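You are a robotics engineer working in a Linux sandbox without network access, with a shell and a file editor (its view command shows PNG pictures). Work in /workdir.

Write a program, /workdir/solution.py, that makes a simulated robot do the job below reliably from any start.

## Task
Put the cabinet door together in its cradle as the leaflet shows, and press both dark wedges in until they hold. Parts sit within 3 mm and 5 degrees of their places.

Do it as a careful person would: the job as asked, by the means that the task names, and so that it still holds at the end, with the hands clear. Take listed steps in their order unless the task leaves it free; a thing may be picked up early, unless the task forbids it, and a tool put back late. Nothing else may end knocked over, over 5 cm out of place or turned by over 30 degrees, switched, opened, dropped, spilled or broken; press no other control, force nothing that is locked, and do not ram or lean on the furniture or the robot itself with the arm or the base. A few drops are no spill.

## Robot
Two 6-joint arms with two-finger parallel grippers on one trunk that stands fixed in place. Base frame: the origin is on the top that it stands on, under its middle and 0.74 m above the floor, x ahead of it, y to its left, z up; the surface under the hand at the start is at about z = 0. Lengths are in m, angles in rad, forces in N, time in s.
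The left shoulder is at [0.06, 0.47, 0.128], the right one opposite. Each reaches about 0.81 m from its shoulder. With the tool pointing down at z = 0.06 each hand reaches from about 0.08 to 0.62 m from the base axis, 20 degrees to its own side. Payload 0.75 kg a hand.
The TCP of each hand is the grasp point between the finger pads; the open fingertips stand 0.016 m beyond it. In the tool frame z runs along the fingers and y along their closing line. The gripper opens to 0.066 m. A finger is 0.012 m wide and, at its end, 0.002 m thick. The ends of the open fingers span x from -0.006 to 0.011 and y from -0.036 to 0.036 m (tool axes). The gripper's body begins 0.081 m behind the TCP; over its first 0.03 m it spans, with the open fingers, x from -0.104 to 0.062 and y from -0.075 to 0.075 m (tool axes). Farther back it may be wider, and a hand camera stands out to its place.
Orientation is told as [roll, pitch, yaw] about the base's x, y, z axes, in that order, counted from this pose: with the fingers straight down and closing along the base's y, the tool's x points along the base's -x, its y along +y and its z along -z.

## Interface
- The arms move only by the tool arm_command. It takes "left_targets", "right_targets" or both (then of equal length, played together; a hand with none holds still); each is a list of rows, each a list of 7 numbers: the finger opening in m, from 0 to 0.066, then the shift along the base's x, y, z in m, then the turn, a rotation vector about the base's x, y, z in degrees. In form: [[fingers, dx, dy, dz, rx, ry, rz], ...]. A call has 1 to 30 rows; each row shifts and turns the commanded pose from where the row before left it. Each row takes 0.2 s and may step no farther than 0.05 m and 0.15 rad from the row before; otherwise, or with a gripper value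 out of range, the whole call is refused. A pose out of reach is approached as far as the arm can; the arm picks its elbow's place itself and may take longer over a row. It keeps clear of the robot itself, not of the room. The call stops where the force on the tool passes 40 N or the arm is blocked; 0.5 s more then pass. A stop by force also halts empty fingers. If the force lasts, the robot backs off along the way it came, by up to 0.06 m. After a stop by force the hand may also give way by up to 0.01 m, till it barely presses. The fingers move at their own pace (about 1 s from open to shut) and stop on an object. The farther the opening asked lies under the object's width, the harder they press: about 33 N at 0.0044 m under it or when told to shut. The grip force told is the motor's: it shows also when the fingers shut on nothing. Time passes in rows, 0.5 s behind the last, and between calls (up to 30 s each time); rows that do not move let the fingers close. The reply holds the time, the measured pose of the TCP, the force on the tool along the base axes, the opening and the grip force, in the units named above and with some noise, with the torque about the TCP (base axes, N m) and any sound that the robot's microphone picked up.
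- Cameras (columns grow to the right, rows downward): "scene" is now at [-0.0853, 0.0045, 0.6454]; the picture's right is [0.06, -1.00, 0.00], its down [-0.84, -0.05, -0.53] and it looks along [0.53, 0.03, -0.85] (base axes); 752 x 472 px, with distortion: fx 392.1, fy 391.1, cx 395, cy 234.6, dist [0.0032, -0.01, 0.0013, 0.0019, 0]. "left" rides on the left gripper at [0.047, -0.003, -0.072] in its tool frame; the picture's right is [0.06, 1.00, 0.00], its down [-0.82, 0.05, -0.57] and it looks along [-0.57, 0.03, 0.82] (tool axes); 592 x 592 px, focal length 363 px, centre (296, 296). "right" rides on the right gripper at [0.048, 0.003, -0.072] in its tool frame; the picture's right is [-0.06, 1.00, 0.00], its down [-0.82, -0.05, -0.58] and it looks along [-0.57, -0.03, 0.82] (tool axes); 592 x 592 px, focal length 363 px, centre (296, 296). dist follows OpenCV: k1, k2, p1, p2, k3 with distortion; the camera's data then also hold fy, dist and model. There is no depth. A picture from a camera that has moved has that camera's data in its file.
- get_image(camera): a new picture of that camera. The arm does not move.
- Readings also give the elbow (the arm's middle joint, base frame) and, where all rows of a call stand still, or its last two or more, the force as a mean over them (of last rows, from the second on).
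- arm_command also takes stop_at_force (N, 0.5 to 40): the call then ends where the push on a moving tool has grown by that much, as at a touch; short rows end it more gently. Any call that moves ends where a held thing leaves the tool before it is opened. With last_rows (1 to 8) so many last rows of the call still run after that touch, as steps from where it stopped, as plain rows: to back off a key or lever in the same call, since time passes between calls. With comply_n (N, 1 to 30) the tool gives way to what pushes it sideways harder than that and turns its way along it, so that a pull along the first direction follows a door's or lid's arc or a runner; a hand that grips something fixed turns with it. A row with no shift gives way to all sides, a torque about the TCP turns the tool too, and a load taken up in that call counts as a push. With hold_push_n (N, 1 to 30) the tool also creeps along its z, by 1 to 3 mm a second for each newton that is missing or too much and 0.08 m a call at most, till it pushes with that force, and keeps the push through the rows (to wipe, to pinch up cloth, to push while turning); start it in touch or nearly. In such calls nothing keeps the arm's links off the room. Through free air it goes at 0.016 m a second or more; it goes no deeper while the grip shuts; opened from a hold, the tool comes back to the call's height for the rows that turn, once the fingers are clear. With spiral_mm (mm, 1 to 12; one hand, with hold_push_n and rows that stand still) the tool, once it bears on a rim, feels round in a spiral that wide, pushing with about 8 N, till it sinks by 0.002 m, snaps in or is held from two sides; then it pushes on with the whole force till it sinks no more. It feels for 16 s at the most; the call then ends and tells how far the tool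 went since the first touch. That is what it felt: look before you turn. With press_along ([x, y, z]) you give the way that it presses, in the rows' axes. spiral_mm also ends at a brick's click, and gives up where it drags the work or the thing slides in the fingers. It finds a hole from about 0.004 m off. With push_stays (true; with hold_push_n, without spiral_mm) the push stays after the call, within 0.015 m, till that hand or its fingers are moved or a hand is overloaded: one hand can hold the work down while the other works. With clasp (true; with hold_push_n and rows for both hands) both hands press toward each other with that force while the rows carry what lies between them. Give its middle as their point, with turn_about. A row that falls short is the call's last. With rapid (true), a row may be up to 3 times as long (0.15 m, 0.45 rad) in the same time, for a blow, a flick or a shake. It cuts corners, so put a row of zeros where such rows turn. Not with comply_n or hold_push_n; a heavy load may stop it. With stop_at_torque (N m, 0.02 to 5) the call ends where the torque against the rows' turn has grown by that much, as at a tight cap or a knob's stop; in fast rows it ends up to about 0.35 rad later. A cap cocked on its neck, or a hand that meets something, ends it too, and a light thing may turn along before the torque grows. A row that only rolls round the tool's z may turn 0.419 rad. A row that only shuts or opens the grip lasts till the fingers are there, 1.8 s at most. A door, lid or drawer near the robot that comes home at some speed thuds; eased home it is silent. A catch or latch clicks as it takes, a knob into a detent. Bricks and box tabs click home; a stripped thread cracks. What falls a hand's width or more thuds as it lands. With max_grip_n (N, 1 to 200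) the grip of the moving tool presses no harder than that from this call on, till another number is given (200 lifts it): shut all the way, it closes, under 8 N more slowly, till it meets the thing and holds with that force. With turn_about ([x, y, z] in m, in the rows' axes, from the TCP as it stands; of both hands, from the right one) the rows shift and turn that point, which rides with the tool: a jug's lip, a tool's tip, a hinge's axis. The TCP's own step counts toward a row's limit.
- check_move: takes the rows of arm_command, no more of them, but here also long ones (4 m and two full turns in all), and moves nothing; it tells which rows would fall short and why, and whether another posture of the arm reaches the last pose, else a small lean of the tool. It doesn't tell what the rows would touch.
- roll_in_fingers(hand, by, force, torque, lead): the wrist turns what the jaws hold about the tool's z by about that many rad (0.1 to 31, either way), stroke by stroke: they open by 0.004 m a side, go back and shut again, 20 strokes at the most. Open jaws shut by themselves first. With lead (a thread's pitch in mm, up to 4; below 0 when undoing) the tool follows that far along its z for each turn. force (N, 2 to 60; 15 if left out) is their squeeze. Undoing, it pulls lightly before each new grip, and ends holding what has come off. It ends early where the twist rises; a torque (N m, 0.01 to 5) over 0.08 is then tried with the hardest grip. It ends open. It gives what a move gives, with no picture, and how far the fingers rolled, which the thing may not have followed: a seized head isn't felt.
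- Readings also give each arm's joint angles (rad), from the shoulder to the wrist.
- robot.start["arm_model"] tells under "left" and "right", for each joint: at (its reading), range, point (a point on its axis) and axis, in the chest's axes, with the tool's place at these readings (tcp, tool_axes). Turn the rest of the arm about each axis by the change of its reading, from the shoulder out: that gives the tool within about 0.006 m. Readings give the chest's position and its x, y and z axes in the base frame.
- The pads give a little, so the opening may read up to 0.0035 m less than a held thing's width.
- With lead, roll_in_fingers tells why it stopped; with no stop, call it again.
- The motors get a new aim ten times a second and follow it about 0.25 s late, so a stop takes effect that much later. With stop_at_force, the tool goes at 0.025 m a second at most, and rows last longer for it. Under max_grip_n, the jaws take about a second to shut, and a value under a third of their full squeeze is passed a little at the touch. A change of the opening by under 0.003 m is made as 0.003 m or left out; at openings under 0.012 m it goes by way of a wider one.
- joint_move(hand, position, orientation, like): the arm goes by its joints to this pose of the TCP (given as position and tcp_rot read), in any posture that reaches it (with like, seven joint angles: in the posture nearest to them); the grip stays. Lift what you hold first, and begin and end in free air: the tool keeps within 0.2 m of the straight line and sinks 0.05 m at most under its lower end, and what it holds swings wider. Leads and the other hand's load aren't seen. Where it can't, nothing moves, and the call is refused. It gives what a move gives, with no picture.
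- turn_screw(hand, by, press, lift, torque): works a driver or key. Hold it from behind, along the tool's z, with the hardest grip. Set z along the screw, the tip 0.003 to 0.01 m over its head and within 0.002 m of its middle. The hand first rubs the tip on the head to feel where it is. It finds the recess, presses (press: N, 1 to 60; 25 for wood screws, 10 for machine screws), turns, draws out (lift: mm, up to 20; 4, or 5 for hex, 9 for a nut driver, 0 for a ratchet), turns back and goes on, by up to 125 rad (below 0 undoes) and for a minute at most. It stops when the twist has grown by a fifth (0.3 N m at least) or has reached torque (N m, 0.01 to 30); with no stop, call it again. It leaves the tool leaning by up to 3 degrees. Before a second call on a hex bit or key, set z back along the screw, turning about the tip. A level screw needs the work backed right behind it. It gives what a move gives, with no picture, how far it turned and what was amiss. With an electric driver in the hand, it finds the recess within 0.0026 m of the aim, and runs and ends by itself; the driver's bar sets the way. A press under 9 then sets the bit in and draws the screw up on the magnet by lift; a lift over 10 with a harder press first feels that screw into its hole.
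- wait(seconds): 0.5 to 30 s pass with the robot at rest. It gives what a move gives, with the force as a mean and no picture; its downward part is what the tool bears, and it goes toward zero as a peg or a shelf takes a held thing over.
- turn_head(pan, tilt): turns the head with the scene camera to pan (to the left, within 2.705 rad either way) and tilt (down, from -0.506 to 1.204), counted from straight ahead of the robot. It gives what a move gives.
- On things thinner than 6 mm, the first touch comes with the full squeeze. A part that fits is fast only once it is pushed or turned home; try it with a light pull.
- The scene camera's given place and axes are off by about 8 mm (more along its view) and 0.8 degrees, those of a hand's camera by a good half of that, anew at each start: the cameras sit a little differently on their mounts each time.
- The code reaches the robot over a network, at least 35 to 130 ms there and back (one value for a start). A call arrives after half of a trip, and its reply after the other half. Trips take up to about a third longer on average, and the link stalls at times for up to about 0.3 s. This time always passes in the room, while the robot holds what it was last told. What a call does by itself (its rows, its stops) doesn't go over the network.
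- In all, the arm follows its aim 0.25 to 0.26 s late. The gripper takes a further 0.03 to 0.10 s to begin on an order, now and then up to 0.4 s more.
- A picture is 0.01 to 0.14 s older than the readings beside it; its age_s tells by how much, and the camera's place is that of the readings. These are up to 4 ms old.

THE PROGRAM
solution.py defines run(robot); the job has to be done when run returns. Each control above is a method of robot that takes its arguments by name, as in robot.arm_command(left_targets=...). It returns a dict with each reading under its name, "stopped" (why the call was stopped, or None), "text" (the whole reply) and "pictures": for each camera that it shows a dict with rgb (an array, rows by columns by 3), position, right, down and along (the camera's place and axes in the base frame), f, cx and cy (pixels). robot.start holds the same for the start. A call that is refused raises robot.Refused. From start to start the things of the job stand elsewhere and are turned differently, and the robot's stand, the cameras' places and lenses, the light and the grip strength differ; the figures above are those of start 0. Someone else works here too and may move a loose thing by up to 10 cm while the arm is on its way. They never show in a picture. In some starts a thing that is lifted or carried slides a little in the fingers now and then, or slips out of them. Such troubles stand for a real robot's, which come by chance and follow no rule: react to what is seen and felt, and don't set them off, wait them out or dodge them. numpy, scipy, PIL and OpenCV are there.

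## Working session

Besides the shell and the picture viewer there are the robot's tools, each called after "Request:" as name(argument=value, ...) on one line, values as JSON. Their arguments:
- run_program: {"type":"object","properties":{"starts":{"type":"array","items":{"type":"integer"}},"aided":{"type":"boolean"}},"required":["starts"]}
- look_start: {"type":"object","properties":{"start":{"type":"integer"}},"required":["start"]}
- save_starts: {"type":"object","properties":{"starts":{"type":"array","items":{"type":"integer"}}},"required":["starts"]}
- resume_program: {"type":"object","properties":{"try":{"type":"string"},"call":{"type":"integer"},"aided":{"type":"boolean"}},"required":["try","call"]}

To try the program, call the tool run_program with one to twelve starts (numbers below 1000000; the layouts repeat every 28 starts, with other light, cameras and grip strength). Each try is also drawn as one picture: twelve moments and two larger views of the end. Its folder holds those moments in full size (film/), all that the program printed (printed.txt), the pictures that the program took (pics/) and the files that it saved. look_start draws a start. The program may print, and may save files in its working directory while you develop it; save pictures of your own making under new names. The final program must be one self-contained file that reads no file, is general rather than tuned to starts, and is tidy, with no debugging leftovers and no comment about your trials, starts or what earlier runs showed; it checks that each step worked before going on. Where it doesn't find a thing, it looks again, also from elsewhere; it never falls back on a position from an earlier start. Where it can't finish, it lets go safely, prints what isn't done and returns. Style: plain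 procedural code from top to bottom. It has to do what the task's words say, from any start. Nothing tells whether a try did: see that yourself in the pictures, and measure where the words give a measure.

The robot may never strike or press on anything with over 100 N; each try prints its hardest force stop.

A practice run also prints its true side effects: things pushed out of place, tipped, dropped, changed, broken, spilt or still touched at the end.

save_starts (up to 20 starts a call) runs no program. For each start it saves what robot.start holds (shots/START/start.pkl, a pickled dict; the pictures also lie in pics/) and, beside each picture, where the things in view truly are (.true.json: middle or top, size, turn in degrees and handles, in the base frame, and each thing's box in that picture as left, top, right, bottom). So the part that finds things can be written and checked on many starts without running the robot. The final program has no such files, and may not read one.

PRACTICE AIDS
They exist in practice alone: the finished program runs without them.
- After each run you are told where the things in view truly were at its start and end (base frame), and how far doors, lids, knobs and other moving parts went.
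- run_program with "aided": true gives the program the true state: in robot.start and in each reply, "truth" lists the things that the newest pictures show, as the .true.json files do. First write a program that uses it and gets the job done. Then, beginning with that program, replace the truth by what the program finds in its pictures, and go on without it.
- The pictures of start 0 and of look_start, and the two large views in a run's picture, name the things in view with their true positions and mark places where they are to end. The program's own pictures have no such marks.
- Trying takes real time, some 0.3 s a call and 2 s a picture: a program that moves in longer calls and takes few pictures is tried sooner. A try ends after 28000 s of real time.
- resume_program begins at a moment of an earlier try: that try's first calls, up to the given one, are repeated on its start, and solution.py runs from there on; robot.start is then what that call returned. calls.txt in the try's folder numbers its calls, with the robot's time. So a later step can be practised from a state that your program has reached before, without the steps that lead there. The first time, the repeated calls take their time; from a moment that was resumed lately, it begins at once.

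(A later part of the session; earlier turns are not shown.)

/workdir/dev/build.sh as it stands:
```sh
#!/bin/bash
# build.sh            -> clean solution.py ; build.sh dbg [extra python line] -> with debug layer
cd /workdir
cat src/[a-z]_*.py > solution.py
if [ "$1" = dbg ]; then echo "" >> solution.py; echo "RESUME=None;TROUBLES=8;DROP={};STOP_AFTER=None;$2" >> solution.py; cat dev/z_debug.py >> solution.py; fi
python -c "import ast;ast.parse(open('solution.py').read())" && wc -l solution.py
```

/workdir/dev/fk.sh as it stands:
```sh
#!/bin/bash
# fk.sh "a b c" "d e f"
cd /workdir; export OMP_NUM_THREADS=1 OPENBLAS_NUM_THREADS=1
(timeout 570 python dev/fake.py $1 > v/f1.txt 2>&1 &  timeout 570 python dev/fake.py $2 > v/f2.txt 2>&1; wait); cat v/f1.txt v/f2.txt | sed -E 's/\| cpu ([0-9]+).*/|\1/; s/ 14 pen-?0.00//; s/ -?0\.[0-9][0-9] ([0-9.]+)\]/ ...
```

```bash
cd /workdir; cat src/i_job.py
```

```text
# ---------------------------------------------------------------- putting parts in

def plan_put(job, arm):
    """The best seat for the part as it is held now, or None."""
    kind = job["things"][arm["held"]]["kind"]
    flips = np.array(SYMMETRIES[kind])
    plans = []
    for seat in seats_for(job, kind):
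        index, joints, cost = seat_holds(job, arm, arm["held"], seat, flips @ inverse(arm["grip"]),
                                         np.full(len(flips), arm["width"]))
        plans += [{"cost": cost[k], "seat": seat, "flip": flips[index[k]], "joints": joints[k]}
                  for k in range(len(index))]
    return min(plans, key=lambda plan: plan["cost"] + 3 * length(plan["seat"][:3, 3] - SHOULDER[arm["hand"]])
               * (kind == "wedge"), default=None)


def watch(job, arm, name, frame, points, keep_off=()):
    """Takes the free hand to where its camera best adds to the scene camera in placing these points of a part."""
    body, others, marks = (SHAPES[job["things"][name]["kind"]], frame), bodies_of(job, name), jig_points(job)
    scene = {**job["scene lens"], "pose": job["scene"][0], "robot": arm_bodies(job["arms"][OTHER[arm["hand"]]])}
    known = np.linalg.inv(spread_of(0.003, 0.03)) + sharpness(scene, body, others) / 4
    points = apply(frame, points)
    carries = np.array([carried_to(frame[:3, 3], point)[:3] for point in points])

    def liking(view, joints):
        doubt = carries @ np.linalg.inv(known + sharpness(view, body, others)) @ np.swapaxes(carries, 1, 2)
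        blur = np.einsum("nii,i->", doubt, [1, 1, 0.2]) / len(points) + 0.0002 ** 2
        return 0.5 * showing(view, marks, bodies_of(job)).mean() - 0.6 * np.log(blur)

    around = np.vstack([points + offset for offset in job["rng"].normal(size=(16, 3)) * [0.006, 0.008, 0.006]])
    for near in 0.4 * np.ptp(around, axis=0).max() + np.array([0.13, 0.22, 0.33]):
        views = look_at(job, arm, around + [0, 0, 0.012], (near, near + 0.11), liking, [name], keep_off)
        if views:
            break
    return views


def tips_of(thing):
    """How far each of the part's leading points is from its place in the door, along the seat's axes."""
    tips = np.array(FITS[thing["kind"]]["tips"])
    return apply(inverse(thing["seat"]) @ thing["pose"], tips) - tips


def height_of(thing):
    return tips_of(thing)[:, 2]


def astray(thing):
    return np.abs(tips_of(thing)[:, :2]).max()


def line_up(job, arm, watcher):
    """Brings the held part's leading points just over the first rim that they have to pass."""
    thing = job["things"][arm["held"]]
    fit = FITS[thing["kind"]]
    for _ in range(4):
        if hand_room(job, arm, fit["release"], arm["width"]) < -0.001:
            raise RuntimeError(f"the {thing['kind']} has turned too far in the hand")
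        settle(job, arm, thing["seat"] @ shift(z=fit["rims"][0] + 0.004) @ inverse(arm["grip"]),
               apply(arm["grip"], fit["tips"]), (1, 1, 0.3))
        before = tips_of(thing)
        measure_held(job, arm, pictures(job, watcher["hand"], "scene"))
        if np.abs(before - tips_of(thing)).max() < 0.001:
            return


def wiggle(job, arm, thing, height, radius):
    """Moves the part round in small circles while it bears lightly on what has stopped it."""
    twist = radius / PITCH if thing["kind"] == "upper stile" else 0
    follow(job, arm, [thing["seat"] @ shift(radius * np.cos(angle) * (not twist or angle < 7), radius * np.sin(angle), height)
                      @ turn(z=twist * np.cos(angle) * (angle > 7)) @ inverse(arm["grip"])
                      for angle in np.arange(17) * np.pi / 4] + [thing["seat"] @ shift(z=height) @ inverse(arm["grip"])])


def lower(job, arm, thing, stop, radius):
    """Lowers the lined-up part to this height. Where it catches or is turned aside, it ends after a wiggle."""
    fit = FITS[thing["kind"]]
    height, stalls = height_of(thing).mean(), 0
    while height > stop + 0.001 and stalls < 3:
        near_rim = any(-0.006 < height - rim < 0.012 for rim in fit["rims"])
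        aim = max(height - (0.005 if near_rim else 0.01), stop - 0.002)
        edge_toward(job, arm, thing["seat"] @ shift(z=aim) @ inverse(arm["grip"]), apply(arm["grip"], fit["tips"]),
                    (1, 1, 0.7), False)
        if height - height_of(thing).mean() < 0.3 * (height - aim) or astray(thing) > 0.004:
            if height > stop + 0.003:
                return wiggle(job, arm, thing, max(aim, height - 0.007), radius)
            stalls += 1
        height = height_of(thing).mean()


def ease_in(job, arm, watcher):
    """Lowers the part to where it is checked, and looks at it after each catch. Gives True if it is in its slot."""
    thing = job["things"][arm["held"]]
    check = FITS[thing["kind"]]["check"]
    for radius in (0.0017, 0.0023, 0.0029, 0.0029, 0.0017):
        lower(job, arm, thing, check, radius)
        measure_held(job, arm, pictures(job, watcher["hand"], "scene"))
        if length(difference(thing["pose"], thing["seat"])[3:]) > 0.12 or astray(thing) > 0.008:
            break
        if height_of(thing).max() < check + 0.005:
            return True
    return False


def hand_room(job, arm, height, opening):
    """The clearance that the arm would have with its part at this height over the seat."""
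    tool = job["things"][arm["held"]]["seat"] @ shift(z=height) @ inverse(arm["grip"])
    joints = postures(arm["hand"], tool, arm["errors"])[int(arm["joints"][4] < 0)]
    return room_for(arm, joints, bodies_of(job, arm["held"]), opening)[0] if np.isfinite(joints).all() else -1


def lowest_free(job, arm):
    """How low the held part can be taken before the hand comes too near the door."""
    height = FITS[job["things"][arm["held"]]["kind"]]["release"]
    while height > 0.005 and hand_room(job, arm, height - 0.002, arm["width"] + 0.01) > 0.003:
        height -= 0.002
    return height


def draw_out(job, arm):
    """Lifts the held part straight up if it stands in the door."""
    thing = job["things"][arm["held"]]
    corners = np.vstack(SHAPES[thing["kind"]]["solids"])
    for seat in seats_for(job, thing["kind"]):
        height = apply(thing["pose"], corners)[:, 2].min() - apply(seat, corners)[:, 2].min()
        rise = FITS[thing["kind"]]["rims"][0] + HOVER - height
        if length(thing["pose"][:2, 3] - seat[:2, 3]) < 0.02 and 0.008 < rise < 0.2:
            steer(job, arm, shift(z=rise) @ tool_of(arm))


def put(job, arm, plan):
    """Lines the held part up over its seat, lowers it in and lets go."""
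    name, watcher = arm["held"], job["arms"][OTHER[arm["hand"]]]
    thing, seat = job["things"][name], plan["seat"]
    fit = FITS[thing["kind"]]
    arm["grip"] = arm["grip"] @ plan["flip"]
    thing["seat"] = seat
    park(job, watcher)
    travel(job, arm, plan["joints"][-1])
    planned = thing["pose"]
    views = watch(job, watcher, name, planned, fit["tips"], [body for at in plan["joints"] for body in arm_bodies(arm, at)])
    measure_held(job, arm, pictures(job, arm["hand"]), views + pictures(job, "scene"))
    check_unmoved(thing, planned, inverse(arm["grip"]), 2)
    for _ in range(3):
        line_up(job, arm, watcher)
        if ease_in(job, arm, watcher):
            break
        draw_out(job, arm)
    else:
        arm["failed"].append(seat @ shift(z=fit["release"]) @ inverse(arm["grip"]))
        raise RuntimeError(f"the {thing['kind']} doesn't go in")
    thing["pose"] = seat @ shift(z=height_of(thing).mean())
    arm["grip"] = inverse(tool_of(arm)) @ thing["pose"]
    lower(job, arm, thing, lowest_free(job, arm), 0.0012)
    arm["held"] = None
    thing.update(state="placed", pushes=0, puts=thing["puts"] + 1, pose=seat @ shift(z=height_of(thing).mean() / 2))
    set_fingers(job, arm, widest(arm, plan["joints"][:2], arm["width"], bodies_of(job, name)))
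    back_off(job, arm)
    check_placed(job, name, pictures(job, *HANDS, "scene"))


def check_placed(job, name, views):
    """Measures how high a part stands in the door. One that has left its slot counts as loose again."""
    thing = job["things"][name]
    thing["pose"] = thing["seat"] @ shift(z=max(height_of(thing).mean(), 0))
    doubt = own_spread(thing["seat"], np.array([0.0005, 0.0007, 0.003]), np.array([0.015, 0.005, 0.005]))
    if refit(job, name, [[view for view in views if view.get("fitted")]], doubt) < 1:
        lose(job, name)
    if not in_slot(thing):
        thing["state"] = "loose"
        raise RuntimeError(f"the {thing['kind']} stands askew")


def push_home(job, name):
    """Presses on the top of a placed part, on the side that stands higher, with the shut fingertips."""
    thing = job["things"][name]
    fit = FITS[thing["kind"]]
    top = np.r_[0, fit["push"][0] * np.sign(fit["tips"][height_of(thing).argmax()][1]), SHAPES[thing["kind"]]["high"][2]]
    thing["pushes"] += 1
    plan = cheapest(touches(job, name, pose(thing["seat"][:3, :3], apply(thing["pose"], top)), np.zeros(3)))
    if not plan:
        raise RuntimeError(f"the {thing['kind']} can't be reached from above")
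    arm, watcher = plan["arm"], job["arms"][OTHER[plan["arm"]["hand"]]]
    park(job, watcher)
    set_fingers(job, arm, 0)
    travel(job, arm, plan["joints"][0])
    views = watch(job, watcher, name, thing["pose"], [top], [body for at in plan["joints"] for body in arm_bodies(arm, at)])
    check_placed(job, name, views + pictures(job, arm["hand"], "scene"))
    touch, snaps = pose(thing["seat"][:3, :3], apply(thing["pose"], top)) @ plan["tool"], job["snaps"]
    try:
        feel_down(job, arm, touch, height_of(thing).max() + 0.003)
        for share in (0.5, 0.7, 0.9, 1, 1, 0.3):
            if thing["kind"] == "wedge" and job["snaps"] == snaps:
                top[1] -= 0.0008        # it only snaps fast if its head doesn't lean outward
            press(job, arm, thing["seat"] @ shift(*top) @ plan["tool"], fit["push"][1] * share)
    finally:
        thing["fast"] |= job["snaps"] > snaps
        steer(job, arm, shift(z=BACK_OFF) @ touch)
    thing["pose"] = shift(z=-height_of(thing).mean() / 2) @ thing["pose"]
    check_placed(job, name, pictures(job, *HANDS, "scene"))


def seated(thing):
    """Whether the part is down in its seat, and a wedge also has snapped fast."""
    if thing["state"] != "placed" or thing["kind"] == "wedge":
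        return thing["state"] == "placed" and thing["fast"] and height_of(thing).max() < 0.0035
    return height_of(thing).mean() < 0.0025 and height_of(thing).max() < 0.0035


# ---------------------------------------------------------------- the job

STEPS = [["rail 1", "rail 2", "rail 3"], ["panel 1", "panel 2"], ["upper stile"], ["wedge 1", "wedge 2"]]
PUSHES = 2              # on a part that stands proud, before it is taken out and put in anew
ROUNDS = 70             # of work on the door, of which about 22 are needed if nothing goes wrong


def lying_on(job, name):
    """The loose things that would be lifted along with this one."""
    thing = job["things"][name]
    points = apply(thing["pose"], SHAPES[thing["kind"]]["points"])
    lifted = np.vstack([points + [0, 0, lift] for lift in (0.008, 0.02, 0.035)])
    return [other for other, loose in job["things"].items()
            if other != name and loose["state"] == "loose" and loose["pose"][2, 3] > thing["pose"][2, 3] - 0.005
            and loose["kind"] in RAILS and within(SHAPES["rail"], apply(inverse(loose["pose"]), lifted), -0.002).any()]


def hemmed_in(job, name):
    """Whether the growing door would keep the hands from taking this part well."""
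    thing = job["things"][name]
    tools, widths, costs = GRASPS[thing["kind"]]
    around, least = bodies_of(job, *(other for other in LOOSE if other != "leaflet")), []
    for bodies in (around, around + door_to_come(job, thing["kind"])):
        found = [holds(arm, thing["pose"] @ tools, widths, lift_for(thing), bodies) for arm in job["arms"].values()]
        least.append(min((cost + costs[index]).min(initial=9) for index, _, cost in found))
    return least[1] > least[0] + 0.4


def in_the_way(job):
    """Whether the upper stile should be moved aside now, before the door grows beside it."""
    stile = job["things"]["upper stile"]
    return stile["moves"] < 2 and not lying_on(job, "upper stile") and hemmed_in(job, "upper stile")


def take_one(job, names):
    """Picks up one of the named parts: the uppermost first, and before others one that the door would hem in."""
    things = job["things"]
    order = sorted(names, key=lambda name: 0.01 * things[name]["misses"] + len(lying_on(job, name))
                   - things[name]["pose"][2, 3] - 0.03 * (things[name]["kind"] in RAILS and hemmed_in(job, name)))
    for name in order:
        if things[name]["kind"] == "wedge" and things[name]["tumbled"]:
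            read_taper(job, name)
        lying = things[name]["pose"][2, 3] < 0.025
        plan = not (lying and things[name]["misses"] > 2) and plan_pick(job, name)
        if plan:
            return pick(job, name, plan)
        plan = things[name]["misses"] < 5 and plan_scoop(job, name)
        if plan:
            return scoop(job, name, plan)
    drag(job, order[0])


def deliver(job, arm):
    """Puts the held part into the door, after handing it over where this hold won't do."""
    name, thing = arm["held"], job["things"][arm["held"]]
    thing["tries"] += 1
    draw_out(job, arm)
    if thing["tries"] > 4:
        thing.update(kind=LOOSE.get(name, thing["kind"]), tumbled=True)
        return set_down(job, arm)
    if thing["kind"] == "rail" or (thing["kind"] == "upper stile" and thing["tumbled"]):
        read_grooves(job, arm)
    for _ in range(5):
        taker = job["arms"][OTHER[arm["hand"]]]
        plan = plan_put(job, arm)
        if plan and plan["cost"] < HAND_OVER:
            return put(job, arm, plan)
        better = plan_hand_over(job, arm, good_grasps(job, taker, name))
        if plan and not better:
            return put(job, arm, plan)
        if not better and thing["kind"] != "wedge":
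            better = plan_hand_over(job, arm, GRASPS[thing["kind"]])
        if not better:
            break
        hand_over(job, arm, better)
        arm = taker
    set_down(job, arm)
    raise RuntimeError(f"no hold was found with which the {thing['kind']} can be put in")


def plan_relay(job, name, waiting):
    """How to take a wedge on from its slot to the other one, where the next wedge would be hard to bring."""
    thing = job["things"][name]
    if thing["kind"] != "wedge" or thing["pushes"] or not waiting:
        return None
    taken, free, stock = (frame[:3, 3] for frame in (thing["seat"], seats_for(job, "wedge")[0],
                                                     job["things"][waiting[0]]["pose"]))
    if length(free - stock) < length(taken - stock):
        return None
    onward = plan_pick(job, name, hands=[min(HANDS, key=lambda hand: length(SHOULDER[hand] - free))])
    direct = plan_pick(job, waiting[0])
    return onward if onward and not (direct and direct["cost"] < onward["cost"] + 0.4) else None


def unfinished(thing):
    """Whether there is still something to be tried with this part."""
    tried_all = thing["state"] == "placed" and thing["pushes"] >= PUSHES and (thing["puts"] >= 4 or thing["fast"])
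    return not seated(thing) and not tried_all


def build_door(job):
    """Does the next thing toward the finished door. Gives True once there is nothing more to do."""
    things = job["things"]
    holder = next((arm for arm in job["arms"].values() if arm["held"]), None)
    if not holder and any(thing["state"] == "lost" for thing in things.values()):
        check_loose(job)
    step = next((names for names in STEPS if any(unfinished(things[name]) for name in names)), [])
    proud = [name for name in step if things[name]["state"] == "placed" and unfinished(things[name])]
    waiting = [name for name in step if things[name]["state"] != "placed"]
    if holder and holder["held"] not in step:
        set_down(job, holder)
    elif holder:
        deliver(job, holder)
    elif proud and things[proud[0]]["pushes"] >= PUSHES:
        things[proud[0]]["state"] = "loose"
    elif proud:
        relay = plan_relay(job, proud[0], waiting)
        if relay:
            park(job, job["arms"][OTHER[relay["arm"]["hand"]]])
            pick(job, proud[0], relay)
        else:
            push_home(job, proud[0])
    elif waiting:
        if check_loose(job):
            return False
        aside = things["upper stile"]["state"] == "loose" and "upper stile" not in step and in_the_way(job)
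        plan = aside and plan_pick(job, "upper stile", onward=False)
        if plan:
            pick(job, "upper stile", plan)
        else:
            take_one(job, waiting)
    return not (holder or step) and not check_loose(job)


def clear_hands(job):
    for arm in job["arms"].values():
        if arm["held"]:
            draw_out(job, arm)
            set_down(job, arm)
    for arm in job["arms"].values():
        park(job, arm)
    return True


def persist(job, step, most):
    """Repeats a step until it tells that its work is done, and begins it anew after a trouble."""
    for _ in range(most):
        try:
            for arm in job["arms"].values():
                if not arm["held"] and arm["opening"] == 0 and arm["width"] > 0.003:
                    set_fingers(job, arm, arm["width"] + 0.012)
            if step(job):
                return True
        except RuntimeError as trouble:
            print(f"Trouble: {trouble}.")
    return False


def run(robot):
    job = begin(robot)
    if persist(job, find_jig, 3) and persist(job, survey, 3):
        persist(job, build_door, ROUNDS)
    clear = persist(job, clear_hands, 5)
    missing = [name for names in STEPS for name in names if name not in job["things"] or not seated(job["things"][name])]
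    print(f"Not done: {', '.join(missing)}." if missing else "The door is together and both wedges hold.")
    if not clear:
        print("Not done: taking the hands clear.")
```

```bash
cd /workdir; cat dev/fake.py; cat dev/fdrop.py; cat dev/lg.sh; ls runs | tail -20; df -h . | tail -1
```

```text
# offline kinematic test: python dev/fake.py 0 1 2 ...
exec(open('/workdir/dev/lib.py').read())
import types,traceback
def all_truth(st):
    out={}
    for s in (st,st+28):
        for f in glob.glob(f'/workdir/shots/{s}/pics/*.true.json'):
            for t in json.load(open(f))['things']: out[t['name'],tuple(np.round(t['centre'],2))]=t
    o=[]
    for t in out.values():
        if not any(u['name']==t['name'] and length(np.subtract(u['centre'],t['centre']))<.01 for u in o): o.append(t)
    return o
def layout(st):
    tr=all_truth(st);C=cradle_of(tr);th=jig_things(C);n=0;rails=[]
    for t in tr:
        yaw=rotation([0,0,np.radians(t['yaw']+90)]);c=list(t['centre'])
        if t['name']=='door leaflet': c[2]=0;th['leaflet']=dict(kind='leaflet',pose=pose(yaw,c),state='loose')
        if t['name']=='upper stile': th['upper stile']=dict(kind='upper stile',pose=pose(yaw,c),state='loose')
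        if 'rail' in t['name']: rails.append(t)
    for t in sorted(rails,key=lambda t:t['centre'][2]):
        n+=1;yaw=rotation([0,0,np.radians(t['yaw']+90)]);c=t['centre'];tl=np.radians(t['tilt'])
        if abs(c[2]-.0225)<.002 and t['tilt']>87: cands=[pose(rotation([0,0,np.radians(t['yaw']+a)])@rotation([np.pi/2,0,0]),c) for a in (0,)]
        else: cands=[pose(yaw@rotation([0,s*tl,0]),c) for s in (1,-1)]
        B=[(SHAPES[x['kind']],x['pose']) for x in th.values()]
        def pen(T):
            P=apply(T,SHAPES['rail']['points']);g=gaps_to(B,P[:,None],np.zeros(1));return np.minimum(g,0).sum()+np.minimum(P[:,2],0).sum()
        T=max(cands,key=pen);th[f'rail {n}']=dict(kind='rail',pose=T,state='loose',true=t['name'],pen=pen(T))
    return C,th
class Fake:
    class Refused(Exception): pass
    def __init__(s,st):
        s.start=pickle.load(open(f'/workdir/shots/{st}/start.pkl','rb'));s.n=0;s.t=0;s.next_width=0
        s.q={h:np.delete(s.start[h+'_joint angles'],2) for h in HANDS};s.w={h:.066 for h in HANDS}
    def reply(s):
        s.n+=1;r={'stopped':None}
        for h in HANDS: r.update({h+'_joint angles':np.insert(s.q[h],2,0),h+'_position':tool_pose(h,s.q[h],NO_ERRORS)[:3,3],h+'_width':s.w[h],h+'_contact_force':[0,0,0]})
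        return r
    def wait(s,seconds): s.t+=seconds;return s.reply()
    def joint_move(s,hand,position,orientation,like): s.q[hand]=np.delete(like,2);s.t+=2;return s.reply()
    def arm_command(s,**k):
        (h,rows),=k.items();h=h.split('_')[0];T=tool_pose(h,s.q[h],NO_ERRORS);s.t+=.5+.2*len(rows)
        for r in rows:
            T=nudged(T,np.r_[r[1:4],np.radians(r[4:])]);s.w[h]=r[0] if r[0]>0 else s.next_width
        q=postures(h,T[None],NO_ERRORS)[int(s.q[h][4]<0),0]
        if np.isfinite(q).all(): s.q[h]=q
        else: print('  fake: unreachable row')
        return s.reply()
FRICTION=FRICTION*0+1e-9
def sag(arm,j): return np.zeros(6)
NP=[0]
def snap(job,camera):
    NP[0]+=1
    return {**job['scene lens'],'pose':job['scene'][0] if camera=='scene' else camera_model(job['arms'][camera],job['arms'][camera]['joints'])[0],'robot':[],'camera':camera}
def refit(job,name,views,doubt):
    t=job['things'][name]
    if t['state']=='placed': t['pose']=t['seat']@shift(z=.001)
    return 1
def check_loose(job):
    for t in job['things'].values():
        if t['state']=='lost': t['state']='loose'
    for a in job['arms'].values(): park(job,a)
def groove_contrast(job,name,view,pts):
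  side=np.sign(pts.mean((0,1)).sum())
  if name=='upper stile': return .5*(side<0)
  return .5 if job['things'][name]['true']=='middle rail' or side==job['things'][name].setdefault('side',job['rng'].choice([1,-1])) else 0
def fit_body(views,shape,others,start,doubt,rng):
    FB[0]+=1;ok=(FB[0]-1)%8<2
    if FB[0]%8==1: OUT.append('o%s'%np.abs(unit(views[0]['pose'][:3,3]-start[:3,3])@start[:3,:2]).round(1))
    return {'pose':start,'support':.5+.4*ok,'worth':.5}
FB=[0]
def press(job,arm,p,f): job['snaps']+=1
_drag=drag
def drag(job,n):
    job['robot'].next_width=0;b=job['things'][n]['pose'][:3,3];_drag(job,n);OUT.append('{drag %s}'%(job['things'][n]['pose'][:3,3]-b).round(2))
def desc(g): return 'cl%s ap%s pin%s'%('xyz'[np.abs(g[:3,1]).argmax()],np.round(g[:3,2],1),np.round(apply(g,PINCH)*1000).astype(int))
_close=close_on
def close_on(job,name,plan):
    job['robot'].next_width=plan['width']-.0005
    OUT.append('%s%s'%(plan['arm']['hand'][0].upper(),'(%.1f)'%plan['cost'] if 'cost' in plan else '>'))
    if VERB: print('   grasp',name,plan['arm']['hand'],desc(plan['grasp']),'toolz',(job['things'][name]['pose']@plan['grasp'])[:3,2].round(2),'open %.3f'%plan['arm']['opening'])
    _close(job,name,plan)
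_put=put
def put(job,arm,plan):
    OUT.append('[%s %.2f %.1f]'%(job['things'][arm['held']]['kind'][:3],(inverse(job['jig'])@plan['seat'])[1,3],plan['cost']))
    if VERB: print('   put toolz',tool_pose(arm['hand'],plan['joints'][1],NO_ERRORS)[:3,2].round(2),plan['joints'][1].round(2))
    _put(job,arm,plan)
_ho=hand_over
def hand_over(job,g,p):
    OUT.append('<%.0f'%(1000*hands_apart(p['grasp'][None],p['width'],inverse(g['grip']),g['width'])[0]));_ho(job,g,p)
_lf=lowest_free
def lowest_free(job,a):
    r=_lf(job,a)
    if r>0: OUT.append('v%.0f'%(r*1000))
    return r
_sd=set_down
def set_down(job,arm):
    n=arm['held'];_sd(job,arm);OUT.append('{down %s %s}'%(n,job['things'][n]['pose'][:3,3].round(2)))
_watch=watch
def watch(job,arm,name,frame,points,keep):
    v=_watch(job,arm,name,frame,points,keep);points=apply(frame,points)
    if not v: OUT.append('NOVIEW')
    elif VERB: print('   watch from',(v[0]['pose'][:3,3]-points.mean(0)).round(2))
    return v
_push=push_home
def push_home(job,name):
    job['robot'].next_width=0;job['things'][name]['pushed']=1;_push(job,name)
VERB='-v' in sys.argv;TROUBLES=1
_travel=travel
def travel(job,arm,goal):
    try: _travel(job,arm,goal)
    except RuntimeError:
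        B=obstacles_for(job,arm);N=[k for k,t in job['things'].items() if k!=arm['held']]+['o']*6
        for q in (arm['joints'],goal):
            g=[room_for(arm,q,[b],arm['width'],load_of(job,arm))[0] for b in B];print('   route',q.round(2),'%.1f'%(min(g)*1000),N[np.argmin(g)],'self %.1f'%(1000*room_for(arm,q,[],arm['width'],load_of(job,arm))[0]),[f.name for f in traceback.extract_stack()][-4:-1])
        raise
if __name__=='__main__':
  for st in [int(a) for a in sys.argv[1:] if a[0]!='-']:
    OUT=[];t0=time.time();NP[0]=0
    R=Fake(st);job=begin(R);job['jig'],job['things']=layout(st);job['scene']=(view_of(R.start['pictures']['scene'])['pose'],None)
    try:
        for a in job['arms'].values():
            swing(job,a,a['joints']-[0,.3,0,0,0,0])
        for a in job['arms'].values(): park(job,a)
        job['floor']=0
        LOOSE={k:0 for k in job['things'] if k[:4] in('leaf','uppe') or k in('rail 1','rail 2','rail 3')}
        for t in job['things'].values(): t.update(tries=0,misses=0,moves=0,pushes=0,puts=0,fast=False,tumbled=False)
        ALL=globals().setdefault('ALL',STEPS);STEPS=[[n for n in s if n in job['things']] for s in ALL]
        if not persist(job,build_door,26): OUT.append('FAIL')
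    except RuntimeError as e: OUT.append('FAIL %s'%e)
    print(st,job['jig'][:2,3],len(job['things']),'pen%.2f'%min(t.get('pen',0) for t in job['things'].values()),' '.join(OUT),'| cpu %.0f calls %d pics %d t %.0f'%(time.time()-t0,R.n,NP[0],R.t),flush=True)
# offline: dropped part recovery. python dev/fdrop.py kind n seed
import sys;KIND,N,SEED=sys.argv[1],int(sys.argv[2]),int(sys.argv[3])
exec(open('/workdir/dev/fake.py').read().split("if __name__")[0])
_sc=scoop
def scoop(job,n,p): job['robot'].next_width=.0062;OUT.append('S%s%.1f(%s)'%(p['arm']['hand'][0],p['cost'],np.round(apply(p['grasp'],PINCH)*1000).astype(int)));_sc(job,n,p)
rng=np.random.default_rng(SEED)
for it in range(N):
    st=int(rng.choice([1,1,6,14,7,20,22]));OUT=[];t0=time.time()
    R=Fake(st);job=begin(R);job['jig'],job['things']=layout(st);job['scene']=(view_of(R.start['pictures']['scene'])['pose'],None);th=job['things']
    for t in th.values(): t.update(tries=0,misses=0,moves=0,pushes=0,puts=0,fast=False,tumbled=False)
    for a in job['arms'].values(): R.q[a['hand']]=PARKED.copy();read_arm(a,R.reply());a['aim']=PARKED.copy()
    job['floor']=0
    name={'wedge':'wedge 2','panel':'panel 2','stile':'upper stile'}[KIND]
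    for names in STEPS:
        for n in names:
            if n==name: break
            if n not in th: th[n]=dict(th['rail 1'])
            ss=seats_for(job,th[n]['kind']);s=ss[0];th[n].update(pose=s,seat=s,state='placed',fast=True)
        else: continue
        break
    t=th[name];shape=SHAPES[t['kind']];home=t['pose'][:3,3].copy()
    while True:
        rest=[turn(y=np.pi/2),turn(y=-np.pi/2),turn(x=np.pi/2+.0624),turn(x=-np.pi/2-.0624)][rng.integers(4 if KIND=='wedge' else 2)]
        T=turn(z=rng.uniform(-np.pi,np.pi))@rest if KIND!='stile' else turn(z=rng.normal()*.2)@t['pose']@rest
        T[:3,3]=home+rng.normal(size=3)*(.1 if KIND=='panel' else .06 if KIND=='wedge' else .03);T[2,3]=-(T[2,:3]@np.vstack(shape['solids']).T).min()
        P=apply(T,shape['points'])
        if gaps_to(bodies_of(job,name)+POLE+[base_of(a) for a in job['arms'].values()],P[None],np.zeros(len(P)))[0]>.002 and P[:,1].min()>-.57: break
    t.update(pose=T,tumbled=True)
    def step(job):
        return t['state']=='placed' or build_door(job)
    ok=persist(job,step,8)
    print(st,(T[:3,3]).round(3),' '.join(OUT),'' if ok else 'FAIL','| cpu %.0f'%(time.time()-t0),flush=True)
#!/bin/bash
# lg.sh RUN from to [all]
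f=/workdir/runs/$1/log.txt
if [ -n "$4" ]; then awk -v a=$2 -v b=$3 '$1>=a && $1<=b' $f | cut -c1-210; else awk -v a=${2:-0} -v b=${3:-99999} '$1>=a && $1<=b' $f | grep -vE "^ *[0-9]+ +[0-9.]+ +(steer|snap|edge|settle|groove_c|close_on|deliver|check_placed|lower|REFUSED|-> [0-9.]+$)" | sed -E 's/^ *([0-9]+) +[0-9.]+ +/\1 /' | cut -c1-200; fi
019_start19
019_start23
019_start24
019_start3
019_start4
019_start5
019_start7
019_start9
020_start58
020_start60
020_start66
020_start67
020_start71
020_start72
020_start74
020_start77
020_start79
020_start80
020_start81
020_start82
/dev/vda        252G  6.0G   76G   8% /
```

```bash
cd /workdir; dev/fk.sh "0 1 3 4 10" "19 22 23 24 26"
```

```text
0 [0.315 0.03 ] L(0.1) [end 0.1] L(0.5) [mid 0.1] L(1.8) <14 R> [end 0.0] R(0.5) [pan 0.2] v14 R(1.7) <13 L> [pan 0.0] v4 L(0.0) [upp 0.0] R(0.3) [wed 0.0] v6 L(0.9) [wed 0.0] v4 R(0.3) [wed 0.0] v6 |37
1 [0.315 0.03 ] L(0.5) <11 R> [end 0.0] L(0.4) [mid 0.1] L(0.5) <17 R> <17 L> [end 0.0] R(0.5) [pan 0.2] v14 R(1.7) <13 L> [pan 0.0] v4 R(0.1) [upp 0.0] R(0.3) [wed 0.0] v6 L(1.0) [wed 0.0] v4 R(0.3) [wed 0.0] v6 |40
3 [ 0.265 -0.02 ] 14 pen-0.24 L(0.9) <19 R> [mid 0.0] R(0.6) [end 0.1] L(0.5) <14 R> [end 0.3] R(0.2) [pan 0.0] v6 R(1.7) <13 L> [pan 0.0] v4 R(0.0) [upp 0.0] R(0.3) [wed 0.0] v6 R(0.7) [wed 0.0] v4 |37
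4 [ 0.315 -0.02 ] R(0.3) [end 0.5] L(0.5) [end 0.1] L(0.5) [mid 0.1] R(0.3) [pan 0.0] v6 R(1.8) <19 L> [pan 0.0] v8 R(0.0) [upp 0.0] R(0.3) [wed 0.0] v6 R(0.6) [wed 0.0] v6 |43
10 [0.215 0.03 ] 14 pen-0.13 R(0.0) {down upper stile [0.07 0.02]} L(0.1) <19 R> [end 0.0] L(0.9) [mid 0.1] L(1.8) <11 R> [end 0.0] R(0.4) [pan 0.1] v6 R(1.7) <12 L> [pan 0.0] v4 R(0.0) [upp 0.0] R(0.3) [wed 0.0] v6 L(0.9) [wed 0.0] v4 R(0.3) [wed 0.0] v6 |46
19 [ 0.315 -0.02 ] 13 pen-0.01 L(0.0) {down upper stile [0.53 0.02]} L(0.3) [mid 0.1] L(0.5) <11 R> [end 0.0] L(0.5) [end 0.1] R(0.3) [pan 0.0] v6 R(1.8) <12 L> [pan 0.0] v8 L(0.1) [upp 0.0] R(0.3) [wed 0.0] v6 R(0.6) [wed 0.0] v6 |45
22 [ 0.315 -0.071] L(0.0) [end 0.0] L(1.0) <30 R> [end 0.0] L(0.5) [mid 0.1] R(0.2) [pan 0.1] v10 R(2.1) <14 L> [pan 0.4] v14 R(0.0) [upp 0.0] R(0.3) [wed 0.0] v4 R(0.4) [wed 0.0] v4 |37
23 [0.215 0.03 ] 14 pen-0.01 L(0.2) [end 0.1] L(0.9) <13 R> [end 0.1] L(0.9) [mid 0.2] R(0.4) [pan 0.1] v6 R(1.7) <12 L> [pan 0.0] v6 R(0.0) [upp 0.0] R(0.3) [wed 0.0] v6 L(0.9) [wed 0.0] v4 R(0.3) [wed 0.0] v6 |37
24 [ 0.265 -0.07 ] 13 pen-0.00 L(0.1) [end 0.4] L(0.5) <11 R> [end 0.0] R(0.5) [mid 0.1] R(0.2) [pan 0.0] v10 R(1.5) [pan 1.2] v20 R(0.0) [upp 0.0] R(0.3) [wed 0.0] v6 R(0.4) [wed 0.0] v4 |39
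26 [0.315 0.03 ] 14 pen-0.01 L(0.3) [end 0.1] L(0.5) [mid 0.1] R(1.1) <19 L> [end 0.3] R(0.5) [pan 0.2] v14 R(1.7) <12 L> [pan 0.0] v6 L(0.0) [upp 0.0] R(0.3) [wed 0.0] v6 L(0.9) [wed 0.0] v4 R(0.3) [wed 0.0] v6 |43
```

```bash
cd /workdir; ls runs/020_start71/ck_05* runs/020_start71/ck_06* | head -20; dev/lg.sh 020_start71 520 600 | head -40; dev/build.sh dbg "TROUBLES=10;RESUME='/workdir/runs/020_start71/ck_0561.pkl'"
```

```text
runs/020_start71/ck_0510.pkl
runs/020_start71/ck_0539.pkl
runs/020_start71/ck_0540.pkl
runs/020_start71/ck_0561.pkl
runs/020_start71/ck_0563.pkl
runs/020_start71/ck_0565.pkl
runs/020_start71/ck_0567.pkl
runs/020_start71/ck_0569.pkl
runs/020_start71/ck_0571.pkl
runs/020_start71/ck_0573.pkl
runs/020_start71/ck_0575.pkl
runs/020_start71/ck_0577.pkl
runs/020_start71/ck_0579.pkl
runs/020_start71/ck_0581.pkl
runs/020_start71/ck_0583.pkl
runs/020_start71/ck_0585.pkl
runs/020_start71/ck_0587.pkl
runs/020_start71/ck_0589.pkl
runs/020_start71/ck_0591.pkl
525 refit upper stile 1 524:s0.89 w0.79 n33 525:s0.79 w0.71 n67 moved [-0.5 -0.9 0.3|-0.1 -0.7 0.0] [157.53  97.86  22.09]
535 -> width 0.0194
539 refit upper stile 1 538:s0.90 w0.77 n49 539:s0.92 w0.76 n48 moved [-0.2 0.7 -2.0|0.3 0.1 -0.4] [157.48  99.5   84.89]
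539 put upper stile left seat [317.45  28.15 199.5 ] cost 0.0
540 STOPPED joint_move stopped (left hand): the held thing left the tool; the commanded pose is now the measured one
540 TROUBLE the upper stile slipped out of the hand
559 recall upper stile
559 -> False
559 find 
559 find upper stile
559 -> score 1.10 s0.92 w0.78 n124 [236.59  10.64  21.79]
559 -> None
561 take_one ['upper stile']
561 drag upper stile
561 TROUBLE the upper stile lies where the fingers can't take it
563 take_one ['upper stile']
563 drag upper stile
563 TROUBLE the upper stile lies where the fingers can't take it
565 take_one ['upper stile']
565 drag upper stile
565 TROUBLE the upper stile lies where the fingers can't take it
567 take_one ['upper stile']
567 drag upper stile
567 TROUBLE the upper stile lies where the fingers can't take it
569 take_one ['upper stile']
569 drag upper stile
569 TROUBLE the upper stile lies where the fingers can't take it
571 take_one ['upper stile']
571 drag upper stile
571 TROUBLE the upper stile lies where the fingers can't take it
573 take_one ['upper stile']
573 drag upper stile
573 TROUBLE the upper stile lies where the fingers can't take it
575 take_one ['upper stile']
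575 drag upper stile
575 TROUBLE the upper stile lies where the fingers can't take it
577 take_one ['upper stile']
577 drag upper stile
577 TROUBLE the upper stile lies where the fingers can't take it
579 take_one ['upper stile']
2501 solution.pyls: cannot access 'runs/020_start71/ck_06*': No such file or directory
```

Request:
resume_program(try="020_start71", call=561)

```text
start 71: the program ran to its end; ended at 1111 s after 412 calls; force stops 0; side effects: none; picture: runs/021_start71/film.png
truly, at the start (base frame, m): upper stile middle [0.156, 0.102, 0.023], turned -93.0 degrees; end rail middle [0.32, 0.458, 0.01], turned -139.0 degrees; middle rail middle [0.246, 0.08, 0.01], turned 171.0 degrees; end rail middle [0.588, 0.292, 0.023], turned -119.0 degrees; raised panel middle [0.334, -0.3, 0.074], turned -90.0 degrees; raised panel middle [0.398, -0.3, 0.074], turned -90.0 degrees; dark wedge middle [0.25, -0.258, 0.028], turned -90.0 degrees; dark wedge middle [0.25, -0.302, 0.028], turned -90.0 degrees; lower stile middle [0.315, 0.03, 0.035], turned -90.0 degrees; door leaflet middle [0.594, -0.099, 0.133], turned -77.0 degrees
truly, at the end (base frame, m): upper stile middle [0.315, 0.03, 0.2], turned 90.0 degrees; end rail middle [0.315, -0.12, 0.117], turned 90.0 degrees; middle rail middle [0.315, 0.03, 0.117], turned -90.0 degrees; end rail middle [0.315, 0.18, 0.117], turned -90.0 degrees; raised panel middle [0.315, -0.045, 0.116], turned -90.0 degrees; raised panel middle [0.315, 0.105, 0.116], turned -90.0 degrees; dark wedge middle [0.315, 0.199, 0.216], turned -90.0 degrees; dark wedge middle [0.315, -0.139, 0.216], turned 92.0 degrees
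The door is together and both wedges hold.
calls 971 clock 1110 real 1344 cpu 115
```

```bash
cd /workdir; dev/lg.sh 021_start71 560 1000 | cut -c1-170 | grep -v "press\|wiggle\|refit" | head -70
```

```text
571 recall upper stile
571 -> False
571 find 
571 find upper stile
571 -> score 0.96 s0.73 w0.54 n221 [262.22   8.73  32.08]
571 -> None
573 take_one ['upper stile']
573 drag upper stile
578 feel_down 
588 -> [261.36   9.05  26.06]
605 recall upper stile
605 -> False
605 find 
605 find upper stile
605 -> score 1.05 s0.91 w0.62 n205 [237.99   5.04   8.55]
605 -> None
607 take_one ['upper stile']
607 drag upper stile
612 feel_down 
620 -> [237.72 -17.97  18.8 ]
639 recall upper stile
639 -> loose
641 take_one ['upper stile']
641 pick upper stile left clz ap[0.9 0.5 0. ] pin[ -3 -24   0] cost 2.4
657 -> width 0.0446
667 -> -0.0017690659
671 hand_over to right clx ap[-0.  -0.5 -0.9] pin[ 0  0 14]
694 -> width 0.0194
701 put upper stile right seat [317.45  28.15 199.5 ] cost 0.0
741 take_one ['wedge 1', 'wedge 2']
741 pick wedge 1 right clx ap[ 0.  0. -1.] pin[ 0  0 14] cost 0.3
754 -> width 0.0062
758 put wedge 1 right seat [ 319.11 -140.34  215.5 ] cost 0.0
791 pick wedge 1 left clx ap[ 0.   0.8 -0.6] pin[ 0  0 19] cost 0.8
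806 -> width 0.0062
810 put wedge 1 left seat [315.79 196.64 215.5 ] cost 0.0
846 push_home wedge 1
861 feel_down 
865 -> [314.73 197.93 240.43]
866 TEXT heard: snap
883 take_one ['wedge 2']
883 pick wedge 2 right clx ap[ 0. -0. -1.] pin[ 0  0 14] cost 0.3
900 -> width 0.0062
904 put wedge 2 right seat [ 319.11 -140.34  215.5 ] cost 0.0
935 push_home wedge 2
946 feel_down 
954 -> [ 319.67 -140.31  239.67]
955 TEXT heard: snap
971 end
```

```bash
cd /workdir; rm -rf v/src_022; cp -r src v/src_022; dev/build.sh dbg "TROUBLES=16"
```

```text
2501 solution.py
```

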